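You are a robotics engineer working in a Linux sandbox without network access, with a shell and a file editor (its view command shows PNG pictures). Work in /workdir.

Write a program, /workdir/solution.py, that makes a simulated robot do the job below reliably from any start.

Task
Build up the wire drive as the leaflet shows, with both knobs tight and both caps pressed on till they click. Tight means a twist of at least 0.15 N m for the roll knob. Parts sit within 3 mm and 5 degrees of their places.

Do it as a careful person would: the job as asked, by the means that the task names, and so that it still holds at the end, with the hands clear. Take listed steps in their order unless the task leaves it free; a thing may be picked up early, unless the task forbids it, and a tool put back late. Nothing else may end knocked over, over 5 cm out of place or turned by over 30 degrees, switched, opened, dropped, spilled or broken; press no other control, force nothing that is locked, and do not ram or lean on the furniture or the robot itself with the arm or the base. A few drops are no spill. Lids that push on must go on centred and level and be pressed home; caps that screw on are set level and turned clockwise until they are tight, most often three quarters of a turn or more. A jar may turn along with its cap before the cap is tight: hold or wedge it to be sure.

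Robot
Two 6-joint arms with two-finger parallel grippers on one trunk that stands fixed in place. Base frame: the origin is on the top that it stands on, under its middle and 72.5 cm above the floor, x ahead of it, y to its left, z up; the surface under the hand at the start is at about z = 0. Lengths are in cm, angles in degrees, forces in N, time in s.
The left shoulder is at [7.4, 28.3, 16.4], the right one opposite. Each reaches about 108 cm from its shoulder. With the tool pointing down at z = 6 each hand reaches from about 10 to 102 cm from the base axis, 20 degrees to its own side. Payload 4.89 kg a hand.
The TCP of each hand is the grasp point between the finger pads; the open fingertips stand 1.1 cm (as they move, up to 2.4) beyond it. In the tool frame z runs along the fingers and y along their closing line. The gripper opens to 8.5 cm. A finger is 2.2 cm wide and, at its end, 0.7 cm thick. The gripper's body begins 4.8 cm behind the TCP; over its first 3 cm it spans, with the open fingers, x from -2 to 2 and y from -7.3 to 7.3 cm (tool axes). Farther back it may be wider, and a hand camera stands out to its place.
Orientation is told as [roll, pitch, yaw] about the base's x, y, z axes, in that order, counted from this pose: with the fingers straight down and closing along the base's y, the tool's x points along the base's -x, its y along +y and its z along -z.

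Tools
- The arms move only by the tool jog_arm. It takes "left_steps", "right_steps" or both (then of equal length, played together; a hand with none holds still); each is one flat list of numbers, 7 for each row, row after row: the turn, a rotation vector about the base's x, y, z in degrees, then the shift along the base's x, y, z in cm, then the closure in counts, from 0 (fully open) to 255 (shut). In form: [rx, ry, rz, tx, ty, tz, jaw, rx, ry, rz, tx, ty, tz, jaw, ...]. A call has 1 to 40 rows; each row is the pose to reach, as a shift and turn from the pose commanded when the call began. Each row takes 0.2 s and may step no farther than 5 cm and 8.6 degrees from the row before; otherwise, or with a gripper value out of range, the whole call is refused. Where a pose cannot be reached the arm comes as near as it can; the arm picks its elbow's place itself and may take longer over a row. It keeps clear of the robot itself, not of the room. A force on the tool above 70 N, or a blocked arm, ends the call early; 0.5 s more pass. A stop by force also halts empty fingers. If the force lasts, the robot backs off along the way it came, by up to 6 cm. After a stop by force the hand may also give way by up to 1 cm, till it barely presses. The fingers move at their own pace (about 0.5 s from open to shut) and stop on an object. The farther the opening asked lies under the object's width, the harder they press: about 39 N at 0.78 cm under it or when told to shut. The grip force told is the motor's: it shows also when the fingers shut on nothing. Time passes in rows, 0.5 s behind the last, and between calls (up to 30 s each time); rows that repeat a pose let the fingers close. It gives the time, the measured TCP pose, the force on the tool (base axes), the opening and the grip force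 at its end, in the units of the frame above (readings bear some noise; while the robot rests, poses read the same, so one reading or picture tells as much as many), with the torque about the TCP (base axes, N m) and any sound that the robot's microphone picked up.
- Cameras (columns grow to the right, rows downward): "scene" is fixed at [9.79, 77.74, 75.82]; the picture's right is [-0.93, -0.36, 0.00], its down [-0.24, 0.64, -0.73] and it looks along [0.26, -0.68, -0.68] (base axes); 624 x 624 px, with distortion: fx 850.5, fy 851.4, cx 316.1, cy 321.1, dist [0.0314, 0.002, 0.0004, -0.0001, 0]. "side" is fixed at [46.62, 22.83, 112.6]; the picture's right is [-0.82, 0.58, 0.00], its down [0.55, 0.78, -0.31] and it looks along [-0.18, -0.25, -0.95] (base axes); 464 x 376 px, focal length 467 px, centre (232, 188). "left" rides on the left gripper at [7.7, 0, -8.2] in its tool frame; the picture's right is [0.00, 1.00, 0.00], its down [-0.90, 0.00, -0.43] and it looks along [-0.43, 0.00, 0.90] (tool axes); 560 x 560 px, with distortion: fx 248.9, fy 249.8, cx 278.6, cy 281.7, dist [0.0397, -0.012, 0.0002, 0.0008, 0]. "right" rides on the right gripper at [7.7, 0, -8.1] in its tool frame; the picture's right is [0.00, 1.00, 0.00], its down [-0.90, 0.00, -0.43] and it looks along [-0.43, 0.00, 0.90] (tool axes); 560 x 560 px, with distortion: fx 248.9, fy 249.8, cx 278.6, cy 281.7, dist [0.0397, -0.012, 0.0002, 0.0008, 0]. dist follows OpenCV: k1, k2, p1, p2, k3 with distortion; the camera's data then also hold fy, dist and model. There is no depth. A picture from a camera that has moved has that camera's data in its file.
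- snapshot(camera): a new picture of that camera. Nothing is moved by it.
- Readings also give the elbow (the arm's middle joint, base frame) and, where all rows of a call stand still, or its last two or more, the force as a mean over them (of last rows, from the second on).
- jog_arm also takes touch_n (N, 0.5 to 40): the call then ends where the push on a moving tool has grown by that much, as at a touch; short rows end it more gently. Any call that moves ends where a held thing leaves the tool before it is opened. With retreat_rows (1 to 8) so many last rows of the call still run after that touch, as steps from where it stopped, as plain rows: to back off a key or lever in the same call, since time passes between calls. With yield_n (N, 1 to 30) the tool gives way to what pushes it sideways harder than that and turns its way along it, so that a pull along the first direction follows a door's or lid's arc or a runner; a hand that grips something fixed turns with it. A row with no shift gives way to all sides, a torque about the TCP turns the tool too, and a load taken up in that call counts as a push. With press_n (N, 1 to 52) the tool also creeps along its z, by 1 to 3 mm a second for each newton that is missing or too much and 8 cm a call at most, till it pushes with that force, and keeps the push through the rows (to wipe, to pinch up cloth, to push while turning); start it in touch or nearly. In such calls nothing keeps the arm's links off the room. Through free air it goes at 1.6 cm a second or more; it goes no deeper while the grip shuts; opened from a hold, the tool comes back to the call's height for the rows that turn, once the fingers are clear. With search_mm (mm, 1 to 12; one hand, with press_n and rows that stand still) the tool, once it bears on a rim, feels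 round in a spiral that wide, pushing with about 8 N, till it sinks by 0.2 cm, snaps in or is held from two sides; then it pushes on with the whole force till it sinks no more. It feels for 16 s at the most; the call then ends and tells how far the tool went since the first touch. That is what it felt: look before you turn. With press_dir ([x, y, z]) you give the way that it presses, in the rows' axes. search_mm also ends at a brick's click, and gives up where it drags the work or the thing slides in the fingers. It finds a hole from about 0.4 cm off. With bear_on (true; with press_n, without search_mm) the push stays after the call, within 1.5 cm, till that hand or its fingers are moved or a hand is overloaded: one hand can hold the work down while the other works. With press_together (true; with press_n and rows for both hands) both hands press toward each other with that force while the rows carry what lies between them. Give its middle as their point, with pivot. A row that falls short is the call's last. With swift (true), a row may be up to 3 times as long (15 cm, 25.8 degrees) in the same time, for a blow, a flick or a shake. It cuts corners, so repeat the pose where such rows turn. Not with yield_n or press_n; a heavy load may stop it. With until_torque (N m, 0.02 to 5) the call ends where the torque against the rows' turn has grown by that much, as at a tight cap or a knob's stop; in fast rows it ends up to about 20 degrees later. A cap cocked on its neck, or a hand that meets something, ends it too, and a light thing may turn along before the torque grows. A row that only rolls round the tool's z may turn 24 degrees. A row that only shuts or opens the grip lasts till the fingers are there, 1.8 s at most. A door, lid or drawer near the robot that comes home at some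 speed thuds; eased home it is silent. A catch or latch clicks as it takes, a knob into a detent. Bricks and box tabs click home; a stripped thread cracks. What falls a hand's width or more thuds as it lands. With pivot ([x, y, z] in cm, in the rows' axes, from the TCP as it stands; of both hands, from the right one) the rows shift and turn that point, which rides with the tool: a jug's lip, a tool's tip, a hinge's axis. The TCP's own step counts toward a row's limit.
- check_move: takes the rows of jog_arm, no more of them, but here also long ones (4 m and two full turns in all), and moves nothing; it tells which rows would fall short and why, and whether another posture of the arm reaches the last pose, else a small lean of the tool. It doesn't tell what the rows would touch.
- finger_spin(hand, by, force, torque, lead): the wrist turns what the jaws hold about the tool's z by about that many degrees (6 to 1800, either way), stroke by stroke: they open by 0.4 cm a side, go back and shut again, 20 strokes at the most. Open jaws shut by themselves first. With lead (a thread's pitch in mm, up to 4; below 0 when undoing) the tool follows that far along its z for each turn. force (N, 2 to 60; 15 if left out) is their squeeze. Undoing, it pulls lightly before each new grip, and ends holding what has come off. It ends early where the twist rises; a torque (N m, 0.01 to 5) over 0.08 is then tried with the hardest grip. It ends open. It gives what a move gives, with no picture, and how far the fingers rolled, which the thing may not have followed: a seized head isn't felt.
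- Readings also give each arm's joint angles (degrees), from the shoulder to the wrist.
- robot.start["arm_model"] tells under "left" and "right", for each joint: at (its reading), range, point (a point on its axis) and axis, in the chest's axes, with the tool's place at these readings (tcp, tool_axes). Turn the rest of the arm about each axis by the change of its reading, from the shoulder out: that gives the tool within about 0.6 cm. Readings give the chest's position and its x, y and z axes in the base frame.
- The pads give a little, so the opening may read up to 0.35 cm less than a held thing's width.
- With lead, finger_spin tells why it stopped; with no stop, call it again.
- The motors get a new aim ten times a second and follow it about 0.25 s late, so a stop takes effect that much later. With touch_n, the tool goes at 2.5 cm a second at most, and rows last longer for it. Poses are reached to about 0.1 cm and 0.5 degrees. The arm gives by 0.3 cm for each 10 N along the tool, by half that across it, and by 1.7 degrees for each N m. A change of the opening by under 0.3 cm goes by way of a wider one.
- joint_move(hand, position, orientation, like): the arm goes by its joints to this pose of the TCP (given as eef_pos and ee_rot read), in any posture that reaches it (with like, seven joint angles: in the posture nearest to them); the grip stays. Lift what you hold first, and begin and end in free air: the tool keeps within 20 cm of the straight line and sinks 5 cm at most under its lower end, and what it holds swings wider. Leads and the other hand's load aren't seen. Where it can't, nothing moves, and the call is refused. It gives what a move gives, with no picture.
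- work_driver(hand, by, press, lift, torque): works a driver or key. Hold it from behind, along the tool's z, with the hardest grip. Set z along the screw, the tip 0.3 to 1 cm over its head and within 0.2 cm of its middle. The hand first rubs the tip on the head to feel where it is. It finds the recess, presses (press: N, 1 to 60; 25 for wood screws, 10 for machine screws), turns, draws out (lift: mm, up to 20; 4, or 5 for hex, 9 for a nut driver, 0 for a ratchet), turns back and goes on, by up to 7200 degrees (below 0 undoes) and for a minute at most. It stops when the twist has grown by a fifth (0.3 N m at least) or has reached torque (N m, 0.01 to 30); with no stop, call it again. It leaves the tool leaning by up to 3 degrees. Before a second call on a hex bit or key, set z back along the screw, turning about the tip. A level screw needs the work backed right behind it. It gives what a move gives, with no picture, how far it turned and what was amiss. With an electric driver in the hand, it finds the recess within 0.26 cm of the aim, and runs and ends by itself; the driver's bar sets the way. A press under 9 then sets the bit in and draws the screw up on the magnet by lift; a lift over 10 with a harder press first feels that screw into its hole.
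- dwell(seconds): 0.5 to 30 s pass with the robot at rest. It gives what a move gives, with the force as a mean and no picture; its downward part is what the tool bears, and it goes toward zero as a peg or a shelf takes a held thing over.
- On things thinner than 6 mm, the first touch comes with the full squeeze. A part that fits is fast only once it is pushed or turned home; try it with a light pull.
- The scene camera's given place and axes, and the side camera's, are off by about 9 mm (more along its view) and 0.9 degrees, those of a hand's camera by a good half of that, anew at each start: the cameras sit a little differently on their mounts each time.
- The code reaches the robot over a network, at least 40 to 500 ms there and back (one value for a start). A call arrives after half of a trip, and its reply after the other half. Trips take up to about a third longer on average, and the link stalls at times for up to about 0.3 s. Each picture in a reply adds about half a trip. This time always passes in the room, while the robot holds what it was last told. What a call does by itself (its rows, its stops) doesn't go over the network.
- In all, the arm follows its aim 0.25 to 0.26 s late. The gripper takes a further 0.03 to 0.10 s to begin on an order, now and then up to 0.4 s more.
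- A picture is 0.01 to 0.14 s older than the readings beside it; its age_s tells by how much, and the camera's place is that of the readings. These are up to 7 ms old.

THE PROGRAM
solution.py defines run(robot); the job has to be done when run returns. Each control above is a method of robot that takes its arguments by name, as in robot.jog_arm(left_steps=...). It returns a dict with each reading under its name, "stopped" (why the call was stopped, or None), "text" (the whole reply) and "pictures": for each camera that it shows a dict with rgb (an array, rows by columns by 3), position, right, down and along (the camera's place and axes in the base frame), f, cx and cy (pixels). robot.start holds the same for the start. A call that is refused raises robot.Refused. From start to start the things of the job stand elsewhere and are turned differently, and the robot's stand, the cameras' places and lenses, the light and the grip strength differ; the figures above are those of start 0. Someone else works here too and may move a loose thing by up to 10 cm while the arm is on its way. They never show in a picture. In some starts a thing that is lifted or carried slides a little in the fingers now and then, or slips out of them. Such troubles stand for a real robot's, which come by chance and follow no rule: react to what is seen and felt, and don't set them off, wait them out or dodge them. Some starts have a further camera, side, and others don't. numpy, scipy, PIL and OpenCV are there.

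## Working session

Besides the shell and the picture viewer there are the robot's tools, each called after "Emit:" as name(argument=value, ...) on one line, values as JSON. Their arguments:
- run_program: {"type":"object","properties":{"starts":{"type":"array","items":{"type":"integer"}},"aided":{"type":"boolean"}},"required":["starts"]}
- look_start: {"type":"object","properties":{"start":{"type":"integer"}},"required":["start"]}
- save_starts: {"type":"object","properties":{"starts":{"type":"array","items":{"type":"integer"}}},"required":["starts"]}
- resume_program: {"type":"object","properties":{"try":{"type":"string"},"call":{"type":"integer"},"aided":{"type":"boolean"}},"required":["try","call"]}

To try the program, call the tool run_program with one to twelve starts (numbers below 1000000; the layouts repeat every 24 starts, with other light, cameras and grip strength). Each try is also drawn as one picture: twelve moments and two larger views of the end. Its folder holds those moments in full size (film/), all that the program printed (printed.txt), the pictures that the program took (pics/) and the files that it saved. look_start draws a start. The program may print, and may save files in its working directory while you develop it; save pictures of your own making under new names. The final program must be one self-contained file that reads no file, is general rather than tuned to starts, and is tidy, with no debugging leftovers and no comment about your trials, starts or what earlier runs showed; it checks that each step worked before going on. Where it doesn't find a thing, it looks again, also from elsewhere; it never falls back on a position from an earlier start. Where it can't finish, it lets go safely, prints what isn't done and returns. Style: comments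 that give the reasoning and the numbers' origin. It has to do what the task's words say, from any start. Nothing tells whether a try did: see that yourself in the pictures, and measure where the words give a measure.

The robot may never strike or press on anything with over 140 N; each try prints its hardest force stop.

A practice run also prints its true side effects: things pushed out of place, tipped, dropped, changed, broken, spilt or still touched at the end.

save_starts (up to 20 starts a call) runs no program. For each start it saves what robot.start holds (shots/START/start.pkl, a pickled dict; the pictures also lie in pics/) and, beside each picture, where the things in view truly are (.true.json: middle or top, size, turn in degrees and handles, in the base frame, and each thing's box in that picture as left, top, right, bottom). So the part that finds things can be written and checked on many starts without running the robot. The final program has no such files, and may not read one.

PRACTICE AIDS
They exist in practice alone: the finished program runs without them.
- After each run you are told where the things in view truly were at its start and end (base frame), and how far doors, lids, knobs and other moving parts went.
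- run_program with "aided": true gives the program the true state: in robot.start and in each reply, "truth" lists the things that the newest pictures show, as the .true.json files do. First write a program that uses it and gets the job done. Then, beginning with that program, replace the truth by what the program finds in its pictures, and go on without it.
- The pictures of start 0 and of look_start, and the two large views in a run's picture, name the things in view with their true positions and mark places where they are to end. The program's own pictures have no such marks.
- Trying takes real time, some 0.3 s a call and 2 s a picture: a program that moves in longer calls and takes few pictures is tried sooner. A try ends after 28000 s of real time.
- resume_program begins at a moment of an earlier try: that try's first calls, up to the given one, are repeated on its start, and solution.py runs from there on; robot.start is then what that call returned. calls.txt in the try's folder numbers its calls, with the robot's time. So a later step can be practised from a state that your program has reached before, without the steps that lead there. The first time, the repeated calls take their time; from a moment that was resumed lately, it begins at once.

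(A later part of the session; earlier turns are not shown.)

```bash
cd /workdir; cat src/p3* src/p4*
```

```text
# ---------------------------------------------------------------------------- fitting shapes to edges

def contrast_image(view):
    """Brightness, greenness and warmth: steel can match the bench in brightness, but not in hue."""
    return view.rgb @ np.array([[1 / 3, -1.0, 0.6], [1 / 3, 2.0, 0.0], [1 / 3, -1.0, -0.6]], np.float32)


def shape_edges(shape, pose, eye):
    """The edges of a shape that show from this eye, as in Prism.edges but in the base frame."""
    eye, found = apply(inverse(pose), eye), []
    for prism in shape:
        if prism.shows != 'none':
            edges = prism.edges(eye)
            others = [other for other in shape if other is not prism and other.shows != 'rim']
            found.append(edges[~screened(edges[:, 0], eye, others)] if others and len(edges) else edges)
    edges = np.concatenate(found) @ pose[:3, :3].T
    edges[:, 0] += pose[:3, 3]
    return edges


def outline(view, shape, pose):
    """The shape's edges that lie in the picture and that nothing known hides."""
    edges = shape_edges(shape, pose, view.eye)
    if len(edges):
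        pixels = view.project(edges[:, 0])
        inside = (pixels.min(1) > 6) & (pixels.max(1) < view.size - 7)
        edges = edges[inside & (sample(view.layer(finger_mask) + view.hidden, pixels) < 0.5)]
    return edges


def match_edges(view, edges, reach, colours=None):
    """Looks up to `reach` pixels to both sides of each model point for the picture's edge.

    With `colours`, only the place where these give way to others counts: that is rarely mistaken
    but less exact. Returns each point's miss in pixels (NaN where there is no edge) and how many
    pixels the point moves toward the edge for each cm that it is shifted along x, y and z.
    """
    points, directions, outward = edges.transpose(1, 0, 2)
    pose = view.pose
    pixels = view.project(points, pose)
    slopes = np.stack([view.project(points + 0.01 * axis, pose) - pixels for axis in np.eye(3)], 2) / 0.01
    along = np.einsum('nij,nj->ni', slopes, directions)
    along /= np.linalg.norm(along, axis=1, keepdims=True) + 1e-9
    across = along[:, ::-1] * [-1, 1]
    across[np.einsum('nij,nj,ni->n', slopes, outward, across) < 0] *= -1
    offsets = np.arange(-reach - 1, reach + 1.01, 0.25)
    lines = pixels[:, None] + offsets[:, None] * across[:, None]
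    image = view.layer(colour_layers if colours else contrast_image)
    profile = sum(sample(image, lines + k * along[:, None], cv2.INTER_CUBIC) for k in (-1, 0, 1)) / 3
    change = profile[:, :-4] - profile[:, 4:]       # over one pixel
    if colours:
        slope = 20 * change[..., [COLOURS.index(colour) for colour in colours]].sum(2).clip(0)
    else:
        slope = np.linalg.norm(change, axis=2)
    before, peak, after, offsets = slope[:, :-4], slope[:, 2:-2], slope[:, 4:], offsets[4:-4]
    # An edge is a peak well over the pictures' grain; a strong one counts for more, a near one too.
    is_edge = (peak >= slope[:, 1:-3]) & (peak > slope[:, 3:-1]) & (peak > 4)
    merit = is_edge * np.sqrt(peak) * np.exp(-0.7 * (offsets / reach) ** 2)
    best = np.arange(len(points)), merit.argmax(1)
    bend = np.minimum(before[best] - 2 * peak[best] + after[best], -1e-6)
    miss = offsets[best[1]] + 0.5 * np.clip(0.5 * (before[best] - after[best]) / bend, -1, 1)
    return np.where(is_edge[best], miss, np.nan), np.einsum('nij,ni->nj', slopes, across)


def fit(shape, pose, views, spread, reaches=(5, 3, 2, 1.5), colours=None, axes=np.eye(3), calibrate=()):
    """Moves a shape till its edges lie on the pictures' edges, by robust least squares.

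    `spread` tells how far it may be expected to be off, as shifts and turns about `axes` (zero
    holds it fast). The camera mounts of the arms in `calibrate` are adjusted along with it.
    Returns the pose and the share of its edge points that then lie on an edge.
    """
    spread = np.r_[spread[:3], np.radians(spread[3:])]
    # The mounts are said to be off by some 5 mm and 0.5 degrees.
    spread = np.r_[spread, np.tile([0.5] * 3 + [np.radians(0.5)] * 3, len(calibrate))]
    # Strong colours bleed up to 3 pixels beyond the outline; that is one more unknown.
    spread = np.r_[spread, 2.0 * bool(colours)]
    total, support = np.zeros(len(spread)), 0.0
    for reach in reaches:
        slopes, misses = [], []
        for view in views:
            edges = outline(view, shape, pose)
            edges = edges[edges[:, 2].any(1)] if colours else edges
            if len(edges):
                points, (miss, pull) = edges[:, 0], match_edges(view, edges, reach, colours)
                blocks = [pull @ axes, np.cross(points - pose[:3, 3], pull) @ axes]
                for arm in calibrate:
                    camera = -view.pose[:3, :3] * (view.arm is arm)
                    blocks += [pull @ camera, np.cross(points - view.eye, pull) @ camera]
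                slopes.append(np.hstack(blocks + [np.ones((len(miss), 1))]) * spread)
                misses.append(miss)
        if sum(map(len, misses)) < 12:
            return pose, 0.0
        slopes, misses = np.vstack(slopes), np.concatenate(misses)
        seen = ~np.isnan(misses)
        slopes, misses, step = slopes[seen], misses[seen], np.zeros(len(spread))
        for width in np.array([3, 2, 1.5, 1, 1, 1]) * reach / 5:
            weights = 1 / (1 + ((misses - slopes @ step) / width) ** 2) ** 2
            step = np.linalg.solve((slopes.T * weights) @ slopes + np.eye(len(spread)),
                                   (slopes.T * weights) @ misses - total)
        support = np.sum(np.exp(-((misses - slopes @ step) / 0.8) ** 2)) / len(seen)
        total[:-1] += step[:-1]
        step = step * spread
        pose = frame(pose[:3, 3] + axes @ step[:3], Rotation.from_rotvec(axes @ step[3:6]).as_matrix() @ pose[:3, :3])
        for k, arm in enumerate(calibrate):
            arm.mount = arm.mount @ nudge(step[6 * k + 6:])
    return pose, support


# ---------------------------------------------------------------------------- finding things

def hues(rgb):
    """Greenness and warmth as log ratios, which shadows leave nearly unchanged."""
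    red, green, blue = np.log(cv2.GaussianBlur(rgb, (0, 0), 0.6) + 6).transpose(2, 0, 1)
    return green - (red + blue) / 2, red - blue


def bench_hue(views):
    """The bench's hue in one camera: the commonest greenish one in its overview pictures."""
    greenness, warmth = np.concatenate([np.array(hues(view.rgb[:view.size * 3 // 5])).reshape(2, -1) for view in views], 1)
    keep = (greenness > 0.08) & (abs(warmth) < 0.5)
    for _ in range(3):
        hue = np.median(greenness[keep]), np.median(warmth[keep])
        keep = (abs(greenness - hue[0]) < 0.05) & (abs(warmth - hue[1]) < 0.1)
    return hue


COLOURS = ['grey', 'yellow', 'red', 'blue']


def colour_layers(view):
    """For each pixel, how surely it is grey, yellow, red or blue; the bench is none of them.

    Counted from the bench's hue, grey things (steel, black, paper) lie 0.1 to 0.17 lower in
    greenness and red ones 0.4 lower; yellow and blue ones lie over 0.6 away in warmth.
    """
    greenness, warmth = hues(view.rgb)
    greenness, warmth = greenness - view.arm.bench_hue[0], warmth - view.arm.bench_hue[1]

    def over(value, limit, softness):
        return np.clip((value - limit) / softness + 0.5, 0, 1)

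    warm, blue = over(warmth, 0.3, 0.2), over(-warmth, 0.3, 0.2)
    red = warm * over(-greenness, 0.22, 0.1)
    grey = over(-greenness, 0.065, 0.04)
    # A black part's sides take on the bench's hue, but are under half as bright as it.
    bench, light = (1 - grey) * (1 - warm - blue), cv2.GaussianBlur(view.rgb[..., 1], (0, 0), 0.6)
    around = cv2.blur(bench * light, (61, 61)) / (cv2.blur(bench, (61, 61)) + 1e-3)
    grey = np.maximum(grey, over(-light / (around + 1), -0.5, 0.15)) * (1 - warm - blue)
    return np.dstack([grey, warm - red, red, blue]).astype(np.float32)


class TopView:
    """A grid over the bench, onto which pictures are laid as if they showed one level."""

    def __init__(self, low, high, cell):
        self.cell = cell
        self.points = np.stack(np.meshgrid(*[np.arange(a, b, cell) for a, b in zip(low, high)], indexing='ij'), -1)

    def colours(self, view, z):
        """The colour layers at this level, and where the view shows it at all."""
        pixels = view.project(np.dstack([self.points, np.full(self.points.shape[:2], z)]))
        shown = sample(1 - view.layer(finger_mask) - view.hidden, pixels) > 0.99
        return sample(view.layer(colour_layers), pixels), shown

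    def section(self, views, z):
        """Where something may stand at this level: no view sees the bench through there.

        Things that only hide a spot from one side drop out. Also returns the mean colours.
        """
        filled, total, count = 1.0, 0.0, 0
        for view in views:
            colours, shown = self.colours(view, z)
            filled = np.minimum(filled, np.where(shown, colours.sum(2), 1))
            total, count = total + colours * shown[..., None], count + shown
        return filled, total / np.maximum(count, 1)[..., None]

    def best_match(self, image, pattern, size, yaws):
        """The place and yaw at which a pattern, a function of (x, y), agrees best with the image."""
        reach = int(size / self.cell)
        offsets = np.stack(np.meshgrid(*[np.arange(-reach, reach + 1) * self.cell] * 2, indexing='ij'), -1)
        best = (-np.inf,)
        for yaw in yaws:
            kernel = pattern(*(offsets @ turn('z', yaw)[:2, :2]).transpose(2, 0, 1)).astype(np.float32)
            score = cv2.filter2D(image.astype(np.float32), -1, kernel, borderType=cv2.BORDER_CONSTANT)
            cell = np.unravel_index(score.argmax(), score.shape)
            best = max(best, (score[cell] / kernel.clip(0).sum(), *self.points[cell], yaw))
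        return best


def slab(half, border):
    """A pattern that asks for a filled rectangle with nothing round it."""
    def pattern(x, y):
        distance = outside(abs(x) - half[0], abs(y) - half[1])
        return np.where(distance < 0, 1.0, np.where(distance < border, -1.0, 0.0))
    return pattern


# What the arms can reach of the bench, with the wall behind it.
WORKSPACE = (-8, -66), (80, 66)


def calibrate(pose, views):
    """Fits the fixture's pose and the cameras' mounts together. Returns the pose and its support."""
    arms = list({view.arm.name: view.arm for view in views}.values())
    spread = (1, 1, 0, 0, 0, 3)
    pose, _ = fit(FIXTURE[:1], pose, views, spread, (16, 10, 6, 4, 3), colours=['grey'], calibrate=arms)
    return fit(FIXTURE, pose, views, spread, (3, 2, 1.5, 1.5), calibrate=arms)


def find_fixture(views):
    """The fixture is the grey slab of the plate's size that stands free at the plate's height."""
    top = TopView(*WORKSPACE, 0.4)
    filled, colours = top.section(views, PLATE_TOP)
    score, x, y, yaw = top.best_match(filled * colours[..., 0], slab(FIXTURE[0].half, 3), 17, range(-90, 90, 3))
    if score < 0.4:
        return None
    # The plate looks the same half a turn round; its posts and pins do not.
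    arms = list({view.arm.name: view.arm for view in views}.values())
    pose, _ = fit(FIXTURE[:1], upright(x, y, 0, yaw), views, (1, 1, 0, 0, 0, 3), (9, 6, 4, 3), colours=['grey'], calibrate=arms)
    fits = [fit(FIXTURE, pose @ upright(0, 0, 0, half_turn), views, (0.3, 0.3, 0, 0, 0, 1), (2, 2)) for half_turn in (0, 180)]
    return max(fits, key=lambda result: result[1])[0]


# The wall, and the strip before it on which the bench's blue uprights stand.
WALL = [Prism(10, 0, (10, 150), 0, 150, 'none'), Prism(0, 0, (4.5, 150), 0, 0.5, 'none')]
# The leaflet is a sheet of 42 x 31 that leans back; x runs up the sheet.
LEAFLET = [Prism(15.5, 0, (15.5, 21.0), -20, 0, 'none')]
LEAFLET_LEAN = frame(np.zeros(3), turn('y', -62.3))


def find_surroundings(views):
    """The wall and the leaflet, as (shape, pose) pairs."""
    top = TopView(*WORKSPACE, 0.5)
    filled, _ = top.section(views, 0.2)
    bench = top.points[cv2.erode((filled < 0.3).astype(np.uint8), np.ones((3, 3))) > 0]
    # The wall is the line that the most bench touches, with no bench behind it.
    lines = []
    for yaw in np.arange(-30, 30.1, 0.5):
        depth = bench @ turn('z', yaw)[:2, 0]
        limit = np.percentile(depth, 99.9)
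        lines.append((np.sum(depth > limit - 2), limit + 0.5, yaw))
    _, limit, yaw = max(lines)
    wall = upright(0, 0, 0, yaw) @ frame([limit, 0, 0])
    found = [(WALL, wall)]

    def front_edge(x, y):
        distance = outside(-x, abs(y) - LEAFLET[0].half[1])
        return np.where(distance < 0, 1.0, -1.0) * (abs(distance) < 2) * (x < 12)

    filled *= apply(inverse(wall), np.dstack([top.points, filled * 0]))[..., 0] < -0.5
    score, x, y, yaw = top.best_match(filled, front_edge, 27, np.arange(-60, 60.1, 1.5))
    if score > 0.5:
        sheet, spread = [replace(LEAFLET[0], foot=-0.1, shows='all')], (1.5, 1.5, 0, 0, 0, 3)
        pose, _ = fit(sheet, upright(x, y, 0, yaw) @ LEAFLET_LEAN, views, spread, (14, 10, 6, 4), colours=['grey'])
        found.append((LEAFLET, fit(sheet, pose, views, spread, (3, 2))[0]))
    return found


def bare_spots(views):
    """Points of a 2 cm grid round which the pictures show 4 cm of bare bench."""
    top = TopView(*WORKSPACE, 0.5)
    bare = cv2.erode((top.section(views, 0.2)[0] < 0.3).astype(np.uint8), np.ones((17, 17)), borderValue=0)
    return top.points[::4, ::4][bare[::4, ::4] > 0]


@dataclass(eq=False)
class Part:
    kind: Kind
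    pose: np.ndarray
    support: float = 1.0    # the share of its edges that the pictures bore out
    fallen: 'Part' = None   # the fallen part for which it only stands in

    @property
    def body(self):
        return self.kind.shape, self.pose

    @property
    def surface(self):
        return apply(self.pose, np.vstack([prism.surface() for prism in self.kind.shape]))

    @property
    def lowest(self):
        return self.surface[:, 2].min()


def hole_contrast(kind, pose, views):
    """How strongly the pictures change across the rims of a part's holes, at just this pose."""
    strengths = []
    for view in views:
        edges = outline(view, [prism for prism in kind.shape if prism.shows == 'rim'], pose)
        if len(edges):
            across = 0.06 * np.cross(pose[:3, 2], edges[:, 1])
            inner, outer = [sample(view.layer(contrast_image), view.project(edges[:, 0] + way)) for way in (across, -across)]
            strengths.append(np.sqrt(np.linalg.norm(outer - inner, axis=1)))
    return np.concatenate(strengths).mean() if strengths else 0.0


def coloured_body(kind):
    """What shows of a part by its colour: of steel only the top, as its sides mirror the bench."""
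    body = kind.shape[0]
    return replace(body, foot=body.top - 0.1) if kind in (SPACER, DRIVE_ROLL) else body


def locate(kind, pose, views):
    """Finds a part that stands near this pose.

    A guide's outline tells little of its yaw, and a pressure arm's long sides fit anywhere along
    them, so these two are tried from several starts.
    """
    starts = {GUIDE: [upright(0, 0, 0, yaw) for yaw in range(0, 180, 20)],
              LEVER: [upright(x, 0, 0, 0) for x in (0, -1.2, -0.6, 0.6, 1.2)]}.get(kind, [np.eye(4)])
    return max((fit_standing(kind, pose @ start, views) for start in starts), key=lambda part: part.support)


def fit_standing(kind, pose, views, slack=0.5):
    """Fits a part that stands on the bench within about `slack` of this pose."""
    pixels_per_cm = views[0].focal[0] / min(np.linalg.norm(view.eye - pose[:3, 3]) for view in views)
    spread = (slack, slack, 0, 0, 0, 20 * bool(kind.symmetry))
    pose, _ = fit([coloured_body(kind)], pose, views, spread, np.geomspace(slack * pixels_per_cm + 2, 4, 3), COLOURS)
    if kind is DRIVE_ROLL:      # its outline gives its place; its square hole is tried at every yaw
        pose, _ = fit(kind.shape[:1], pose, views, spread, (2, 1.5))
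        pose = max((pose @ upright(0, 0, 0, yaw) for yaw in range(-45, 45, 5)),
                   key=lambda trial: hole_contrast(kind, trial, views))
    return Part(kind, *fit(kind.shape, pose, views, spread, (2, 1.5, 1.5)))


def colour_share(part, views):
    """How much of the part's body has its colour, over all views that show the place."""
    body = part.kind.shape[0]
    ring = apply(part.pose, 0.8 * body.contour(0.5)[0] + 0.8 * body.top * UP)
    coloured = shown = 0.0
    for view in views:
        free = sample(1 - view.layer(finger_mask) - view.hidden, view.project(ring)) > 0.5
        coloured += free @ sample(view.layer(colour_layers), view.project(ring))[:, COLOURS.index(part.kind.colour)]
        shown += free.sum()
    return coloured / max(shown, 1)


def shows_at(part, views):
    """Whether the pictures show the part at its pose.

    Where a part sits, over 0.4 of its edge points lie on edges, and on an empty seat fewer, but
    for a guide's pocket, which only the colour tells from the guide.
    """
    pose, support = fit(part.kind.shape, part.pose, views, (0.12, 0.12, 0, 0, 0, 1.5), (3.5, 2.5, 2, 1.5))
    return support > 0.4 and colour_share(part, views) > 0.4 and difference(pose, part.pose)[0] < 0.4


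def clearest_views(middle, radius, views):
    """The three nearest views that show bench all round this spot, so that nothing hides it."""
    angles = np.radians(range(0, 360, 10))
    ring = middle + (radius + 1.0) * np.c_[np.cos(angles), np.sin(angles), 0 * angles]
    rated = []
    for view in views:
        pixels = view.project(np.vstack([middle, ring]))
        shown = sample(1 - view.layer(finger_mask) - view.hidden, pixels) > 0.5
        bench = shown & (sample(view.layer(colour_layers), pixels).sum(1) < 0.5)
        slant = view.eye - middle
        if shown[0] and bench[1:].mean() > 0.4:
            rated.append((bench[1:].mean() ** 2 * slant[2] / (slant @ slant), view))
    rated.sort(key=lambda entry: -entry[0])
    return [view for rating, view in rated[:3] if rating > 0.5 * rated[0][0]]


def identify(view, blob, views):
    """The standing part that best explains a blob of one view, judged by all views."""
    pixels = np.argwhere(blob)[:, ::-1]
    amounts = view.layer(colour_layers)[blob].sum(0)
    shares = dict(zip(COLOURS, amounts / amounts.sum()))
    trials = []
    for kind in KINDS:
        body = coloured_body(kind)
        level = (body.foot + body.top) / 2
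        (x, y), sides, yaw = cv2.minAreaRect(view.on_level(pixels, level)[:, :2].astype(np.float32))
        yaw += 90 * (sides[1] > sides[0])
        # Brass that mirrors a lamp looks white. A slantwise look lengthens a part by its height.
        share = shares[kind.colour] + 0.5 * shares['grey'] * (kind is GUIDE)
        size = 2 * np.max(body.half)
        if share < 0.3 or not 0.6 * size < max(sides) < 1.2 * size + 1.5 * body.top:
            continue
        clear = clearest_views(np.array([x, y, level]), size / 2, views) or [view]
        turns = (0, 180) if kind.symmetry == 360 else (0,)
        parts = [locate(kind, upright(x, y, 0, yaw + extra), clear) for extra in turns]
        trials.append(max(parts, key=lambda part: hole_contrast(kind, part.pose, clear) if kind is GUARD else part.support))
    return max(trials, key=lambda part: part.support, default=None)


def find_parts(views, fixed):
    """The loose parts that stand on the bench; `fixed` lists the (shape, pose) of all else.

    A part is a patch of its own amid the bench's green in at least one view.
    """
    parts = []
    for view in views:
        view.hidden = body_mask(view, fixed)
    for view in views:
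        unexplained = view.layer(finger_mask) + view.hidden + body_mask(view, [part.body for part in parts]) == 0
        patches = (view.layer(colour_layers).sum(2) > 0.5) & unexplained
        count, labels, stats, middles = cv2.connectedComponentsWithStats(patches.astype(np.uint8))
        for k in range(1, count):
            spot = view.on_level(middles[k], 1.0)[0]
            ray = view.eye - spot
            area = stats[k, cv2.CC_STAT_AREA] * (ray @ view.pose[:3, 2] / view.focal[0]) ** 2
            if 1.5 < area < 350 and np.hypot(*ray[:2]) < 1.3 * ray[2] and gap_between(spot[None], fixed) > 0.5:
                part = identify(view, labels == k, views)
                if part and part.support > 0.55 and colour_share(part, views) > 0.5:
                    if gap_between(part.pose[None, :3, 3], fixed + [other.body for other in parts]) > 0.5:
                        parts.append(part)
    return parts
```

```bash
cd /workdir; cat src/p5* src/dev_drop.py src/dev_log.py tv.sh dl.py ed.py
```

```text
# ---------------------------------------------------------------------------- room for the hand

# From the robot's arm model: the wrist's middle lies 24.2 behind the TCP, 13.3 beside the plane
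# of the upper arm and forearm, and 10 from the axis of the forearm's end. Its housings are 6 in radius.
WRIST_BACK, WRIST_ASIDE, WRIST_AHEAD, WRIST_RADIUS = 24.2, 13.3, 10.0, 6.0
TWIST_LIMIT = 165       # the last joint ends at 175
TRAVEL_HEIGHT = 16.5    # what is held then clears the fixture's highest pins by 1.5


@lru_cache(maxsize=None)
def hand_points(gap):
    """Points on the hand's surface in the tool frame, closest together at the fingertips."""
    profile = finger_profile(gap)[::-1]
    points = []
    for z in np.r_[profile[-1, 0] - np.arange(0, 3, 0.4), np.arange(-1.5, -8, -0.9)]:
        half, inner, outer = [np.interp(z, profile[:, 0], column) for column in profile[:, 1:].T]
        points += [(x, side * y, z) for side in (1, -1) for x in np.linspace(-half, half, 7)
                   for y in np.linspace(inner, outer, 3 if z > -3 else 7)]
    # The palm and flange are some 4.6 in radius; the camera is a 4.5 cube behind its lens.
    points += [(4.6 * np.cos(a), 4.6 * np.sin(a), z) for a in np.radians(range(0, 360, 12)) for z in np.arange(-8, -22, -1.5)]
    cube = np.stack(np.meshgrid(*[np.linspace(-2.3, 2.3, 5)] * 2, np.linspace(-4, 0.5, 4)), -1).reshape(-1, 3)
    return np.vstack([points, apply(CAMERA_MOUNT, cube)])


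def gaps(points, obstacles):
    """How far each point is from the obstacles, each of which is taken to reach down to the bench."""
    return np.min([distance_to(shape, pose, points, endless=True) for shape, pose in obstacles], 0)


def gap_between(points, obstacles):
    return gaps(points, obstacles).min()


def lean_of(pose):
    return np.degrees(np.arcsin(np.clip(pose[2, 0], -1, 1)))


def arm_heading(arm, pose):
    """Which way the arm's plane points when the tool is at this pose."""
    wrist = apply(pose, [0, 0, -WRIST_BACK])[:2] - arm.base
    aside = np.arcsin(min(WRIST_ASIDE / np.hypot(*wrist), 1.0))
    return np.degrees(np.arctan2(wrist[1], wrist[0]) + arm.side * aside)


def twist_of(arm, pose):
    """About the last joint's angle at this pose."""
    return wrap(yaw_of(pose) - arm_heading(arm, pose))


def wrist_room(arm, pose, obstacles):
    """How far the wrist and the forearm's end stay from the tall ones among the obstacles."""
    tall = [(shape, where) for shape, where in obstacles if shape is WALL or shape is LEAFLET or shape is FIXTURE]
    ahead, across, _ = turn('z', arm_heading(arm, pose)).T
    back, middle = np.cross(across, pose[:3, 2]), apply(pose, [0, 0, -WRIST_BACK])
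    second = middle + WRIST_AHEAD * back / np.linalg.norm(back)
    forearm = [second + arm.side * WRIST_ASIDE * across - length * ahead for length in (0, 8, 16)]
    return gap_between(np.array([middle, second] + forearm), tall) - WRIST_RADIUS if tall else np.inf


def hand_room(tool, gap, obstacles):
    return gap_between(apply(tool, hand_points(round(gap, 1))), obstacles)


def in_sight(tool, point, obstacles):
    """Whether the hand's camera has a free line of sight to this point."""
    return gap_between(np.linspace(point, apply(tool, CAMERA_MOUNT[:3, 3]), 15), obstacles) > 0.5


def drawn_back(pose, height):
    """The pose drawn back along the fingers till it is at least this high."""
    return pose @ frame([0, 0, min((height - pose[2, 3]) / pose[2, 2], 0)])


def swing(arm, first, last, turning):
    """A way from one high pose to another, round the arm's own base.

    Going round keeps the hand out of the ring near the base that it cannot reach. The twist goes
    straight from one value to the other, so the last joint never passes its end; `turning`
    gives the part of the way (from, to) in which it does so.
    """
    ends = []
    for pose, near in ((first, arm.twist), (last, 0)):
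        x, y = pose[:2, 3] - arm.base
        twist = near + wrap(twist_of(arm, pose) - near)
        ends.append(np.array([np.hypot(x, y), np.arctan2(y, x), pose[2, 3], twist, lean_of(pose)]))
    change = ends[1] - ends[0]
    count = int(np.ceil(max(difference(first, last)[0] / 6, abs(change[3]) / 25 / np.ptp(turning), 2)))
    way = [first]
    for k in range(1, count):
        radius, bearing, z = (ends[0] + change * k / count)[:3]
        twist, lean = (ends[0] + change * np.interp(k / count, turning, (0, 1)))[3:]
        x, y = arm.base + radius * np.array([np.cos(bearing), np.sin(bearing)])
        yaw = twist + np.degrees(bearing)
        for _ in range(4):      # a leaning tool's yaw moves its wrist, and so the arm's heading
            yaw = twist + arm_heading(arm, tool_pose(x, y, z, yaw, lean))
        way.append(tool_pose(x, y, z, yaw, lean))
    return way + [last]


def clear_ways(arm, goal, obstacles, load=np.zeros((0, 3)), lowest=TRAVEL_HEIGHT):
    """Ways up, across and down to the goal on which hand, wrist and load (points in the tool frame) touch nothing."""
    points = np.vstack([hand_points(round(arm.gap, 1))[::3], load])

    def room(pose):
        return np.minimum([gap_between(apply(pose, points), obstacles), wrist_room(arm, pose, obstacles)], 1.4)

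    def free(poses, *ends):
        """Where a stretch begins or ends close to something, it may stay about as close."""
        needed = np.min([room(end) for end in ends], 0) - 0.2
        return all(np.all(room(pose) > needed) for pose in poses)

    def exits(pose, height):
        """A leaning hand leaves along its fingers or straight up."""
        ways = [drawn_back(pose, height), lifted(pose, max(height - pose[2, 3], 0))]
        ways = ways[:1] if difference(*ways)[0] < 2 else ways
        return [end for end in ways if free(between(pose, end, 2), pose)]

    for height in sorted({lowest, TRAVEL_HEIGHT, 24, 33}):
        for turning, first, last in product([(0, 1), (0.5, 1), (0, 0.5)], exits(arm.aim, height), exits(goal, height)):
            way = swing(arm, first, last, turning)
            if free(way[1:-1], first, last):
                yield way + [goal]


# ---------------------------------------------------------------------------- choosing a grasp

HOVER = 3.5         # this far over a grasp the fingertips clear the tallest loose part (3.0)
LEAN_RANGE = -30, 60    # beyond these leans the camera or the palm would touch the bench
PLAY = 0.6          # the least by which the fingers open wider than a part
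# The least lean toward its own base with which a hand gets down so near to that base, by check_move.
REACH_RADIUS, REACH_LEAN = (13, 15, 19, 25, 25.5), (50, 35, 20, 20, 0)


@dataclass(eq=False)
class Grasp:
    arm: Arm
    part: Part
    grip: Grip
    yaw: float          # of the hand, in the part's frame
    lean: float = 0.0   # in the plane of the pads
    cant: float = 0.0   # across it: this tips the part a little as the pads close on it
    aside: float = 0.0  # how far beside the pads' middle the part is taken
    room: float = 0.0   # round the hand
    merit: float = 0.0

    @property
    def kind(self):
        return (self.part.fallen or self.part).kind

    @property
    def tips(self):
        """The fingertips' height; of a canted hand, the lower finger stays 0.15 over the bench."""
        return max(self.grip.tips, 0.15 + (self.grip.width / 2 + 1.0) * abs(np.sin(np.radians(self.cant))))

    @property
    def hold(self):
        """The part's pose in the tool frame. The fingers are 2.2 wide: leaning, their low corners take it."""
        back = 0.83 * np.clip(self.lean / 30, -1, 1)
        rise = (1.1 - abs(back)) * abs(np.sin(np.radians(self.lean)))
        tips = tool_pose(self.grip.along, 0, self.tips + rise, self.yaw, self.lean)
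        return inverse(tips @ frame([back + self.aside, 0, -tip_length(self.grip.width)]))

    @property
    def canted(self):
        """The part's pose, turned by the cant about the middle of what the pads cover."""
        pivot = upright(self.grip.along, 0, (self.tips + self.part.kind.height) / 2, self.yaw)
        return self.part.pose @ pivot @ frame(np.zeros(3), turn('x', self.cant)) @ inverse(pivot)

    @property
    def tool(self):
        return self.canted @ inverse(self.hold)

    @property
    def hover(self):
        return self.canted @ frame(HOVER * UP) @ inverse(self.hold)


def suits(arm, tool):
    """A first guess at whether the arm gets to this pose; check_move has the last word."""
    x, y = tool[:2, 3] - arm.base
    least = np.interp(np.hypot(x, y), REACH_RADIUS, REACH_LEAN)
    outward = abs(wrap(yaw_of(tool) - np.degrees(np.arctan2(y, x)))) < 50
    at_other_base = np.linalg.norm(tool[:2, 3] - arm.base * [1, -1]) < 28
    return abs(twist_of(arm, tool)) < TWIST_LIMIT and not at_other_base and (
        least == 0 or outward and lean_of(tool) > least - 8)


# Attitudes as (lean, cant, aside), from the one that is fit for seating to those for tight corners.
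UPRIGHT = [(0, 0, 0)]
LEANING = [(lean, 0, 0) for lean in (-25, 0, 20, 35, 50, 60)]
CANTED = [(lean, cant, aside) for lean in (0, 20, 45) for cant in (-20, -12, -5, 0, 5, 12, 20) for aside in (-0.6, 0, 0.6)]


def grasps(arms, part, obstacles, grips, attitudes):
    """All grasps of a part that leave the hand room, each with its merit."""
    for grip in grips:
        for yaw, attitude in product(grip.yaws, attitudes):
            grasp = Grasp(None, part, grip, yaw, *attitude)
            tool = grasp.tool
            # The higher finger must still cover 0.3 of the part.
            if grasp.tips + grip.width / 2 * abs(np.sin(np.radians(grasp.cant))) > part.kind.height - 0.3:
                continue
            able = [arm for arm in arms if suits(arm, tool) and wrist_room(arm, tool, obstacles) > 0.5]
            room = hand_room(tool, grip.width + PLAY, obstacles) if able else 0
            if room > 0.15 and (not grasp.cant or hand_room(grasp.hover, grip.width + PLAY, obstacles) > 0.15):
                seen = in_sight(grasp.hover, apply(part.pose, [grip.along, 0, 1]), obstacles)
                merit = (min(room, 0.4) + 0.6 * min(room, 1.0) + 0.6 * seen + 0.2 * grip.exact + part.support
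                         - 0.006 * abs(grasp.lean) - 0.02 * abs(grasp.cant) - 0.4 * abs(grasp.aside))
                for arm in able:
                    stretch = max(np.linalg.norm(tool[:2, 3] - arm.base), 35)
                    yield replace(grasp, arm=arm, room=room, merit=merit - 0.004 * stretch - 0.0005 * abs(twist_of(arm, tool)))


def seating(kind, seat, hold, yaw):
    """The tool pose that puts a held part on its seat, as near to this yaw as its symmetry allows."""
    extra = wrap(yaw - yaw_of(seat @ inverse(hold)))
    if kind.symmetry:
        extra -= wrap(extra, kind.symmetry)
    return seat @ upright(0, 0, 0, extra) @ inverse(hold)

_insert=Job.insert; DONE=set()
def insert(s,seat,yaw):
    n=len(s.seated); arm=s.held.arm; kind=s.held.kind
    rng=np.random.default_rng([n,int(abs(s.robot.start['left_eef_pos'][0]*1e4+s.robot.start['right_eef_pos'][1]*1e2))])
    if n in DONE or rng.random()>DROP_P(n): return _insert(s,seat,yaw)
    DONE.add(n); mode=rng.choice(['way','plate','tumble'],p=DROP_MODES)
    if mode=='way':
        way=s.way_to(arm,lifted(seating(kind,seat,s.hold,yaw),kind.lead_in+1.6)); poses=[arm.aim]
        for p in way: poses+=between(poses[-1],p,3.5)
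        poses=poses[1:41]; k=int(rng.integers(2,len(poses))); rows=arm.rows(poses[:k+3]); arm.set_opening(arm.gap+1.5)
        for i in range(k,len(rows)//7): rows[7*i+6]=arm.jaw
        arm.read(s.robot.jog_arm(**{arm.name+'_steps':rows})); arm.aim=arm.measured.copy(); arm.grip(arm.gap+1)
    else:
        for _ in range(40):
            if mode=='plate': p=apply(s.fixture,[rng.uniform(-6,6),rng.uniform(-10,10),16.5]); lean=0
            else: p=np.r_[arm.base+turn('z',arm.side*rng.uniform(-25,5))[:2,0]*rng.uniform(33,42),rng.uniform(7,12)]; lean=rng.uniform(45,60)
            g=tool_pose(*p,rng.uniform(-60,60),lean)
            if wrist_room(arm,g,s.obstacles())>2 and hand_room(g,arm.gap+1.5,s.obstacles())>1.5 and s.way_to(arm,g): break
        s.travel(arm,g); arm.grip(arm.gap+1.5)
    s.robot.dwell(seconds=1.5); note('=== DROP',n,kind.name,mode,P(arm.aim)); STATE['rel']=STATE['calls']
    raise Failed('test drop')
Job.insert=insert
DROP_P=lambda n:.45
DROP_MODES=[.25,.4,.35]


import pickle, sys, time, traceback
LOG=[]; TRACE=open('trace.txt','w'); STATE={'seen':set(),'truth':{}, 'calls':0,'t':0}
def note(*a): print('[%d %.0f]'%(STATE['calls'],STATE['t']),*a,file=TRACE,flush=True)
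def P(T): return '(%.2f %.2f %.2f|%.1f %.1f)'%(*T[:3,3],yaw_of(T),min(tilt_of(T),180-tilt_of(T))*(-1 if T[2,2]<0 and T[2,0]<-.1 else 1))
class Spy:
    Refused=None
    def __init__(s,r): s.r=r; s.start=r.start; s.Refused=r.Refused
    def __getattr__(s,n):
        f=getattr(s.r,n)
        def call(**k):
            o=f(**k); STATE['calls']+=1; STATE['t']=o.get('time',STATE['t']); STATE['last']=o
            ex=[l for l in o['text'].split('\n') if not l.startswith(('time','chest','left_','right_')) and 'joints allow' not in l and 'every row' not in l and ('so far' not in l or l not in STATE['seen'])]; STATE['seen']|=set(ex)
            if n not in('snapshot','check_move') and (ex or 'touch_n' in k or 'press_n' in k):
                h=k.get('hand') or ('left' if 'left_steps' in k else 'right')
                note('   ',n,{a:b for a,b in k.items() if 'steps' not in a},o.get(h+'_eef_pos',''),o.get(h+'_force',''),o.get(h+'_finger_gap',''),[e[:230].replace("the force on the tool changed by as much as was asked; the commanded pose now lies on the row's line, as far along as the tool got",'touch') for e in ex])
            return o
        return call
_look=Arm.look
def look(s):
    v=_look(s); o=STATE['last']; J=STATE['job']; pic=dict(o['pictures'][s.name]); pic['rgb']=cv2.imencode('.png',np.asarray(pic['rgb']).astype(np.uint8))[1]
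    LOG.append(dict(tag=(lambda f: 'inspect' if f.f_code.co_name=='look_from' and f.f_back.f_code.co_name=='inspect' else f.f_code.co_name)(sys._getframe(1)),call=STATE['calls'],hand=s.name,pic=pic,truth=o.get('truth'),tool=v.tool,gap=v.gap,mount=s.mount.copy(),hue=getattr(s,'bench_hue',None),
        loose=[(p.kind.name,p.pose) for p in J.loose],fixture=J.fixture,step=len(J.seated),hold=None if not J.held else J.hold.copy(),kind=J.held.kind.name if J.held else None))
    if J.held and o.get('truth'):
        T=v.tool@J.hold; k=J.held.kind; c=apply(T,[0,0,max(p.top for p in k.shape)/2])
        t=min([t for t in o['truth'] if t['name']==k.name] or [None],key=lambda t:0 if t is None else np.linalg.norm(t['centre']-c))
        if t: note('    look',len(LOG)-1,'held err(tool)',(v.tool[:3,:3].T@(t['centre']-c)).round(2),'yaw %.0f'%wrap(t['yaw']-yaw_of(T),k.symmetry or 1e-9),'tilt',t['tilt'])
    return v
Arm.look=look
def traced(name,show):
    f=getattr(Job,name)
    def g(s,*a,**k):
        t0=time.process_time()
        try: r=f(s,*a,**k)
        except Failed as e:
            note(name,'FAILED',e); raise
        m=show(s,r,*a)
        if m is not None: note(name,m,'cpu %.1f'%(time.process_time()-t0))
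        return r
    setattr(Job,name,g)
def TR(p):
    c=apply(p.pose,[0,0,p.kind.height/2]); ts=[]
    for l in LOG[::-1][:16]:
        ts+=[t for t in l['truth'] or [] if t['name']==p.kind.name and l['call']>STATE.get('rel',0)]
    t=min(ts,key=lambda t:np.linalg.norm(t['centre']-c),default=None)
    return '%s mid%s tilt %.0f sup %.2f | true %s'%(p.kind.name,c.round(1),tilt_of(p.pose),p.support,t and ((t['centre']-c).round(1),t.get('tilt')))
_lg=Job.let_go
def lg(s,arm): STATE['rel']=STATE['calls']; return _lg(s,arm)
Job.let_go=lg
def G(g): return '%s %s %s w%.1f tool%s room %.2f'%(g.arm.name,g.part.kind.name,P(g.part.pose),g.grip.width,P(g.tool),g.room)
traced('survey',lambda s,r,*a:'F%s %d loose %s'%(P(s.fixture),len(s.loose),[(p.kind.name.split()[-1],round(float(p.pose[0,3])),round(float(p.pose[1,3])),round(float(p.support),2)) for p in s.loose if p.support<.62]))
traced('plan_direct',lambda s,r,*a:'none' if r is None else G(r[0])+' yaw %.0f'%r[1])
traced('plan_fetch',lambda s,r,*a:'none' if r is None else G(r))
traced('pick',lambda s,r,g:'%s %s gap %.2f'%(r,P(g.part.pose),g.arm.gap))
traced('check_hold',lambda s,r,*a:None)
traced('set_down',lambda s,r,*a:str(r.round(1)))
traced('inspect',lambda s,r,*a:'%s %s'%(a[1].round(1),TR(r)))
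traced('hunt',lambda s,r,*a:TR(r))
traced('recover',lambda s,r,*a:'ok')
traced('insert',lambda s,r,*a:'SEATED %d'%len(s.seated))
_init=Job.__init__
def init(s,r): STATE['job']=s; _init(s,r)
Job.__init__=init
_run=run
def run(robot):
    try: _run(Spy(robot))
    except Exception: note(traceback.format_exc()); raise
    finally:
        pickle.dump(LOG,open('log.pkl','wb')); print('seated',len(STATE['job'].seated),'t',STATE['t'],'calls',STATE['calls'])

_fit=fit
def fit(*a,**k):
    r=_fit(*a,**k); c=sys._getframe(1).f_code.co_name
    if c=='shows_at' or c=='check_hold' and not sys._getframe(1).f_locals['fits']: note('    ',c,'sup %.2f'%r[1],'diff %.2f %.1f'%difference(a[1],r[0]))
    return r
#!/bin/sh
# condensed trace: tv.sh run from to
grep -v "check_move" runs/$1/trace.txt | grep -v "touch_n': 6.*\[\]$" | sed "s/ cpu [0-9.]*//; s/jog_arm //; s/ 0.00|/|/g; s/stopped in row [0-9]* ([a-z]* hand)://; s/  */ /g" | cut -c1-${4:-200} | sed -n "${2:-1},${3:-999}p"
import pickle,glob,cv2,numpy as np,importlib.util,subprocess,os,sys
import warnings; warnings.simplefilter('ignore')
from montage import montage
from truthlib import truth
np.set_printoptions(suppress=True,linewidth=200,precision=2)
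src=''.join(open(f).read() for f in sorted(glob.glob('/workdir/src/p*.py')))
open('/tmp/sol.py','w').write(src); sys.path.insert(0,'/tmp'); import sol as S
class FakeArm:
    def __init__(s,name): s.name=name; s.mount=S.CAMERA_MOUNT.copy(); s.side=1 if name=='left' else -1; s.base=np.array([6,42.*s.side])
def load(run):
    L=pickle.load(open(glob.glob(f'/workdir/runs/{run}'+('' if '_' in run else '_*')+'/log.pkl')[0],'rb')); A={n:FakeArm(n) for n in('left','right')}; V=[]
    for l in L:
        a=A[l['hand']]
        if 'tool' not in l:
            r=l['read']; h=l['hand']; l['tool']=S.frame(r[h+'_eef_pos'],S.Rotation.from_euler('xyz',r[h+'_ee_rot'],degrees=True).as_matrix()@S.FINGERS_DOWN); l['gap']=r[h+'_finger_gap']
        a.measured=l['tool']; a.gap=l['gap']; v=S.View(l['pic'],a); v.log=l; v.tag=l.get('tag'); V.append(v)
    return V,A
def sethue(V,A):
    for a in A.values():
        vs=[v for v in V if v.arm is a][:4]
        if vs: a.bench_hue=S.bench_hue(vs)
def draw(v,items,zoom=2,crop=None,wire=False):
    im=cv2.resize(np.ascontiguousarray(v.rgb[:,:,::-1]).astype(np.uint8),None,fx=zoom,fy=zoom,interpolation=cv2.INTER_CUBIC)
    for shape,pose in items:
        if wire:
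            P=np.vstack([p.contour(.3)[0]+[p.x,p.y,z] for p in shape for z in(p.foot,p.top)]); P=S.apply(pose,P); miss=np.zeros(len(P))
        else:
            E=S.outline(v,shape,pose); P=E[:,0]
            if not len(P): continue
            miss,_=S.match_edges(v,E,2)
        for u,m in zip(v.project(P),miss):
            if abs(u).max()<2000: cv2.circle(im,tuple(((u+.5)*zoom).astype(int)),1,(255,0,255) if abs(m)<.7 else (0,0,255),-1)
    if crop is not None:
        x0,y0,x1,y1=[int(c*zoom) for c in crop]; im=cv2.copyMakeBorder(im,400,400,400,400,0)[y0+400:y1+400,x0+400:x1+400]
    return im
def tr(V):
    T={}
    for v in V:
        for t in v.log.get('truth') or []: T[tuple(t['centre'])]=t
    return [t for t in T.values() if 'leaf' not in t['name']]
BASES=[(S.ARM_FOOT,S.frame([6,42*s,0])) for s in(1,-1)]
def loadcal(run):
    V,A=load(run); sethue(V,A); F,M=pickle.load(open(glob.glob(f'runs/{run}*/cal.pkl')[0] if '_' not in run else f'runs/{run}/cal.pkl','rb'))
    for k in A: A[k].mount=M[k]
    return V,A,F
def crop(v,p,r=3.5,size=110,layer=False):
    u=v.project(np.array([p]))[0]; k=r*249/np.linalg.norm(v.eye-p)
    if not(0<u[0]<560 and 0<u[1]<420): return None
    src=v.rgb[:,:,::-1] if not layer else v.layer(S.colour_layers)@np.array([[200,200,200],[0,220,255],[0,0,255],[255,120,0]],np.float32)
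    M=np.array([[size/2/k,0,size/2-u[0]*size/2/k],[0,size/2/k,size/2-u[1]*size/2/k]])
    return cv2.warpAffine(np.ascontiguousarray(src),M,(size,size),flags=cv2.INTER_CUBIC).clip(0,255).astype(np.uint8)
KN={k.name:k for k in S.KINDS}
def loadj(run):
    L=pickle.load(open(glob.glob(f'/workdir/runs/{run}'+('' if '_' in run else '_*')+'/log.pkl')[0],'rb')); A={n:FakeArm(n) for n in('left','right')}; V=[]
    for l in L:
        a=A[l['hand']]; a.measured=l['tool']; a.gap=l['gap']; a.mount=l['mount']
        if l['hue'] is not None: a.bench_hue=l['hue']
        l['pic']['rgb']=cv2.imdecode(l['pic']['rgb'],1); v=S.View(l['pic'],a); v.log=l; v.tag=l['tag']; V.append(v)
    return V,A
def fixedj(V):
    W=[v for v in V if v.tag=='look_from'][:8]; F=[v.log['fixture'] for v in V if v.log['fixture'] is not None][0]
    for a in {v.arm.name:v.arm for v in V}.values(): a.mount=([v for v in V if v.arm is a and v.log['fixture'] is not None] or [v for v in V if v.arm is a])[0].log['mount']
    return [(S.TRUNK,np.eye(4))]+BASES+S.find_surroundings(W)+[(S.FIXTURE,F)],F
def sub(f,a,b,n=1):
    import glob
    f=glob.glob(f'/workdir/src/{f}*')[0]; s=open(f).read(); assert s.count(a)==n,(f,a,s.count(a)); open(f,'w').write(s.replace(a,b))
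def block(f,a,b,new):
    import glob
    f=glob.glob(f'/workdir/src/{f}*')[0]; s=open(f).read(); i=s.index(a); j=s.index(b,i+1) if b else len(s); open(f,'w').write(s[:i]+new+s[j:])
```

```bash
cd /workdir; ls runs | tail -8; ./tv.sh 019_start60 1 999 220 | grep -v "look [0-9]* held\|check_hold sup\|touch_n': 20\|touch_n': 10" | grep -n "DROP\|inspect\|hunt\|FAILED\|survey\|plan_fetch\|set_down\|SEATED\|recover" | cut -c1-200 | head -70
```

```text
018_start56
018_start57
018_start58
018_start59
019_start60
019_start61
019_start62
019_start63
1:[54 78] survey F(35.77 -14.99|0.1 0.0) 16 loose [('knob', 41, 1, 0.57)]
4:[69 112] === DROP 0 wire guide way (32.45 -13.74 16.36|89.0 0.1)
5:[150 237] inspect [-8. 61.6 0.6] wire guide mid[-6. 63.6 1.4] tilt 90 sup 0.20 | true (array([ 22.5, -42.5, -0.2]), 0)
6:[166 275] inspect [-8. 65.6 0.6] wire guide mid[-7.5 66.3 0.9] tilt 89 sup 0.17 | true (array([ 24. , -45.2, 0.3]), 0)
7:[182 313] inspect [14. 65.6 0.6] wire guide mid[13.4 67.3 1.9] tilt 91 sup 0.20 | true (array([ 3.1, -46.2, -0.7]), 0)
8:[198 351] inspect [18. 65.6 0.6] wire guide mid[18.1 68.6 1.5] tilt 53 sup 0.18 | true (array([ -1.6, -47.5, -0.3]), 0)
9:[198 351] hunt wire guide mid[13.4 67.3 1.9] tilt 91 sup 0.20 | true (array([ 3.1, -46.2, -0.7]), 0)
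10:[198 351] recover ok
11:[198 351] survey F(35.77 -14.99|0.1 0.0) 15 loose [('knob', 41, 1, 0.61)]
15:[215 387] insert SEATED 1
17:[216 387] plan_fetch left wire guide (16.48 20.97|-29.5 0.0) w1.2 tool(16.75 20.82 3.54|-29.5 20.0) room 10.67
20:[229 410] set_down [22.1 14. 1. ]
24:[245 438] insert SEATED 2
26:[245 438] plan_fetch FAILED no wire guide is to be seen within reach
27:[322 561] inspect [-8. 61.6 0.6] wire guide mid[-6. 63.4 2.1] tilt 91 sup 0.21 | true (array([ 20.6, -67.3, -0.9]), 180)
28:[338 599] inspect [-8. 65.6 0.6] wire guide mid[-7.1 68.4 1.3] tilt 102 sup 0.16 | true (array([ 21.7, -72.3, -0.1]), 180)
29:[354 637] inspect [14. 65.6 0.6] wire guide mid[13.9 67.8 1.3] tilt 45 sup 0.20 | true (array([ 0.7, -71.7, -0.1]), 180)
30:[370 674] inspect [20. 64.4 0.6] wire guide mid[19.7 67.1 2.8] tilt 103 sup 0.16 | true (array([ -5.1, -71. , -1.6]), 180)
31:[370 674] hunt wire guide mid[-6. 63.4 2.1] tilt 91 sup 0.21 | true (array([ 20.6, -67.3, -0.9]), 180)
32:[370 674] recover ok
33:[370 674] survey F(35.77 -14.99|0.1 0.0) 13 loose [('knob', 41, 1, 0.59), ('arm', 38, -46, 0.57)]
35:[370 674] plan_fetch FAILED no wire guide is to be seen within reach
36:[438 798] inspect [-8. 62.8 0.6] wire guide mid[-7.1 64.8 2.3] tilt 76 sup 0.18 | true (array([ 21.7, -68.7, -1.1]), 180)
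37:[454 837] inspect [18.4 65.2 0.6] wire guide mid[15.5 66.3 2.7] tilt 0 sup 0.18 | true (array([ -0.9, -70.2, -1.5]), 180)
38:[470 874] inspect [21.6 62.4 0.6] wire guide mid[18.9 63.9 1.4] tilt 69 sup 0.19 | true (array([ -4.3, -67.8, -0.2]), 180)
39:[486 911] inspect [24. 65.6 0.6] wire guide mid[24.2 68.8 1.3] tilt 90 sup 0.17 | true (array([ -9.6, -72.7, -0.1]), 180)
40:[486 911] hunt wire guide mid[18.9 63.9 1.4] tilt 69 sup 0.19 | true (array([ -4.3, -67.8, -0.2]), 180)
41:[486 911] recover ok
42:[502 949] inspect [49.6 56.4 0.6] axle cap mid[46.7 59.1 0.9] tilt 2 sup 0.14 | true (array([-22.9, -57.4, -0.2]), 0)
43:[517 980] inspect [10. 65.6 0.6] axle cap mid[ 9.9 68.8 2.6] tilt 86 sup 0.17 | true (array([ 13.9, -67.1, -1.9]), 0)
44:[525 1001] inspect [12. 61.6 0.6] axle cap mid[11.3 63.6 1.4] tilt 74 sup 0.31 | true (array([ 12.5, -61.9, -0.7]), 0)
45:[533 1017] inspect [19.2 57.6 0.6] axle cap mid[15.9 60.1 2.2] tilt 72 sup 0.33 | true (array([ 7.9, -58.4, -1.5]), 0)
46:[533 1017] hunt axle cap mid[15.9 60.1 2.2] tilt 72 sup 0.33 | true (array([ 7.9, -58.4, -1.5]), 0)
47:[533 1017] recover ok
48:[533 1017] survey F(35.77 -14.99|0.1 0.0) 12 loose [('knob', 41, 1, 0.57), ('cap', 24, 2, 0.56), ('arm', 38, -46, 0.61)]
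50:[533 1017] plan_fetch FAILED no wire guide is to be seen within reach
51:[587 1109] inspect [-6.4 58. 0.6] wire guide mid[-6.4 58. 1.8] tilt 0 sup 0.00 | true (array([ 21. , -61.9, -0.6]), 180)
52:[599 1133] inspect [-6.4 62. 0.6] wire guide mid[-5. 64.1 2.7] tilt 107 sup 0.26 | true (array([ 19.6, -68. , -1.5]), 180)
53:[615 1172] inspect [15.2 65.2 0.6] wire guide mid[12.9 67.6 1.6] tilt 107 sup 0.21 | true (array([ 1.7, -71.5, -0.4]), 180)
54:[631 1209] inspect [19.2 63.6 0.6] wire guide mid[19.2 66.9 2.1] tilt 47 sup 0.19 | true (array([ -4.6, -70.8, -0.9]), 180)
55:[631 1209] hunt wire guide mid[-5. 64.1 2.7] tilt 107 sup 0.26 | true (array([ 19.6, -68. , -1.5]), 180)
56:[631 1209] recover ok
57:[631 1209] survey F(35.77 -14.99|0.1 0.0) 13 loose [('knob', 41, 1, 0.6), ('cap', 24, -31, 0.62)]
59:[631 1209] plan_fetch FAILED no wire guide is to be seen within reach
60:[703 1330] inspect [-8. 61.2 0.6] wire guide mid[-6.3 64.1 1.2] tilt 73 sup 0.18 | true (array([ 20.9, -68. , 0. ]), 180)
61:[719 1368] inspect [-8. 65.2 0.6] wire guide mid[-9.1 63.3 2.3] tilt 55 sup 0.18 | true (array([ 23.7, -67.2, -1.1]), 180)
62:[735 1407] inspect [14. 65.6 0.6] wire guide mid[11.8 67.7 1.2] tilt 73 sup 0.23 | true (array([ 2.8, -71.6, 0. ]), 180)
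63:[751 1446] inspect [19.2 65.2 0.6] wire guide mid[19.4 68.1 2. ] tilt 47 sup 0.18 | true (array([ -4.8, -72. , -0.8]), 180)
64:[751 1446] hunt wire guide mid[11.8 67.7 1.2] tilt 73 sup 0.23 | true (array([ 2.8, -71.6, 0. ]), 180)
65:[751 1446] recover ok
66:[751 1446] survey F(35.77 -14.99|0.1 0.0) 13 loose []
68:[751 1446] plan_fetch FAILED no wire guide is to be seen within reach
69:[823 1572] inspect [-8. 61.2 0.6] wire guide mid[-6.3 63.9 1.8] tilt 107 sup 0.16 | true (array([ 20.9, -67.8, -0.6]), 180)
70:[839 1610] inspect [-8. 65.2 0.6] wire guide mid[-8.8 63. 2. ] tilt 53 sup 0.18 | true (array([ 23.4, -66.9, -0.8]), 180)
71:[855 1650] inspect [15.6 65.6 0.6] wire guide mid[13.8 69.6 2.8] tilt 99 sup 0.18 | true (array([ 0.8, -73.5, -1.6]), 180)
72:[871 1689] inspect [20.4 65.6 0.6] wire guide mid[21.1 62.7 1.7] tilt 94 sup 0.17 | true (array([ -6.5, -66.6, -0.5]), 180)
73:[871 1689] hunt wire guide mid[-8.8 63. 2. ] tilt 53 sup 0.18 | true (array([ 23.4, -66.9, -0.8]), 180)
74:[871 1689] recover ok
75:[871 1689] survey F(35.77 -14.99|0.1 0.0) 13 loose [('knob', 41, 1, 0.57), ('arm', 38, -46, 0.59)]
77:[871 1689] plan_fetch FAILED no wire guide is to be seen within reach
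78:[939 1811] inspect [-8. 63.2 0.6] wire guide mid[-6.7 65.4 1.9] tilt 106 sup 0.18 | true (array([ 21.3, -69.3, -0.7]), 180)
79:[955 1849] inspect [18. 65.6 0.6] wire guide mid[17. 67.7 2.8] tilt 127 sup 0.16 | true (array([ -2.4, -71.6, -1.6]), 180)
80:[971 1887] inspect [21.2 63.2 0.6] wire guide mid[21.3 66.6 2.5] tilt 55 sup 0.17 | true (array([ -6.7, -70.5, -1.3]), 180)
81:[987 1924] inspect [22.8 59.2 0.6] wire guide mid[24.6 62. 2.4] tilt 65 sup 0.15 | true (array([-10. , -65.9, -1.2]), 180)
82:[987 1924] hunt wire guide mid[-6.7 65.4 1.9] tilt 106 sup 0.18 | true (array([ 21.3, -69.3, -0.7]), 180)
83:[987 1924] recover ok
84:[987 1924] survey F(35.77 -14.99|0.1 0.0) 13 loose [('cap', 24, -31, 0.59), ('knob', 41, 1, 0.55)]
86:[987 1924] plan_fetch FAILED no wire guide is to be seen within reach
87:[1047 2050] inspect [-8. 58.8 0.6] wire guide mid[-5. 61.2 2.8] tilt 53 sup 0.55 | true (array([ 19.6, -65.1, -1.6]), 180)
88:[1062 2080] inspect [-8. 62.8 0.6] wire guide mid[-6.4 63.9 2.9] tilt 173 sup 0.17 | true (array([ 21. , -67.8, -1.7]), 180)
```

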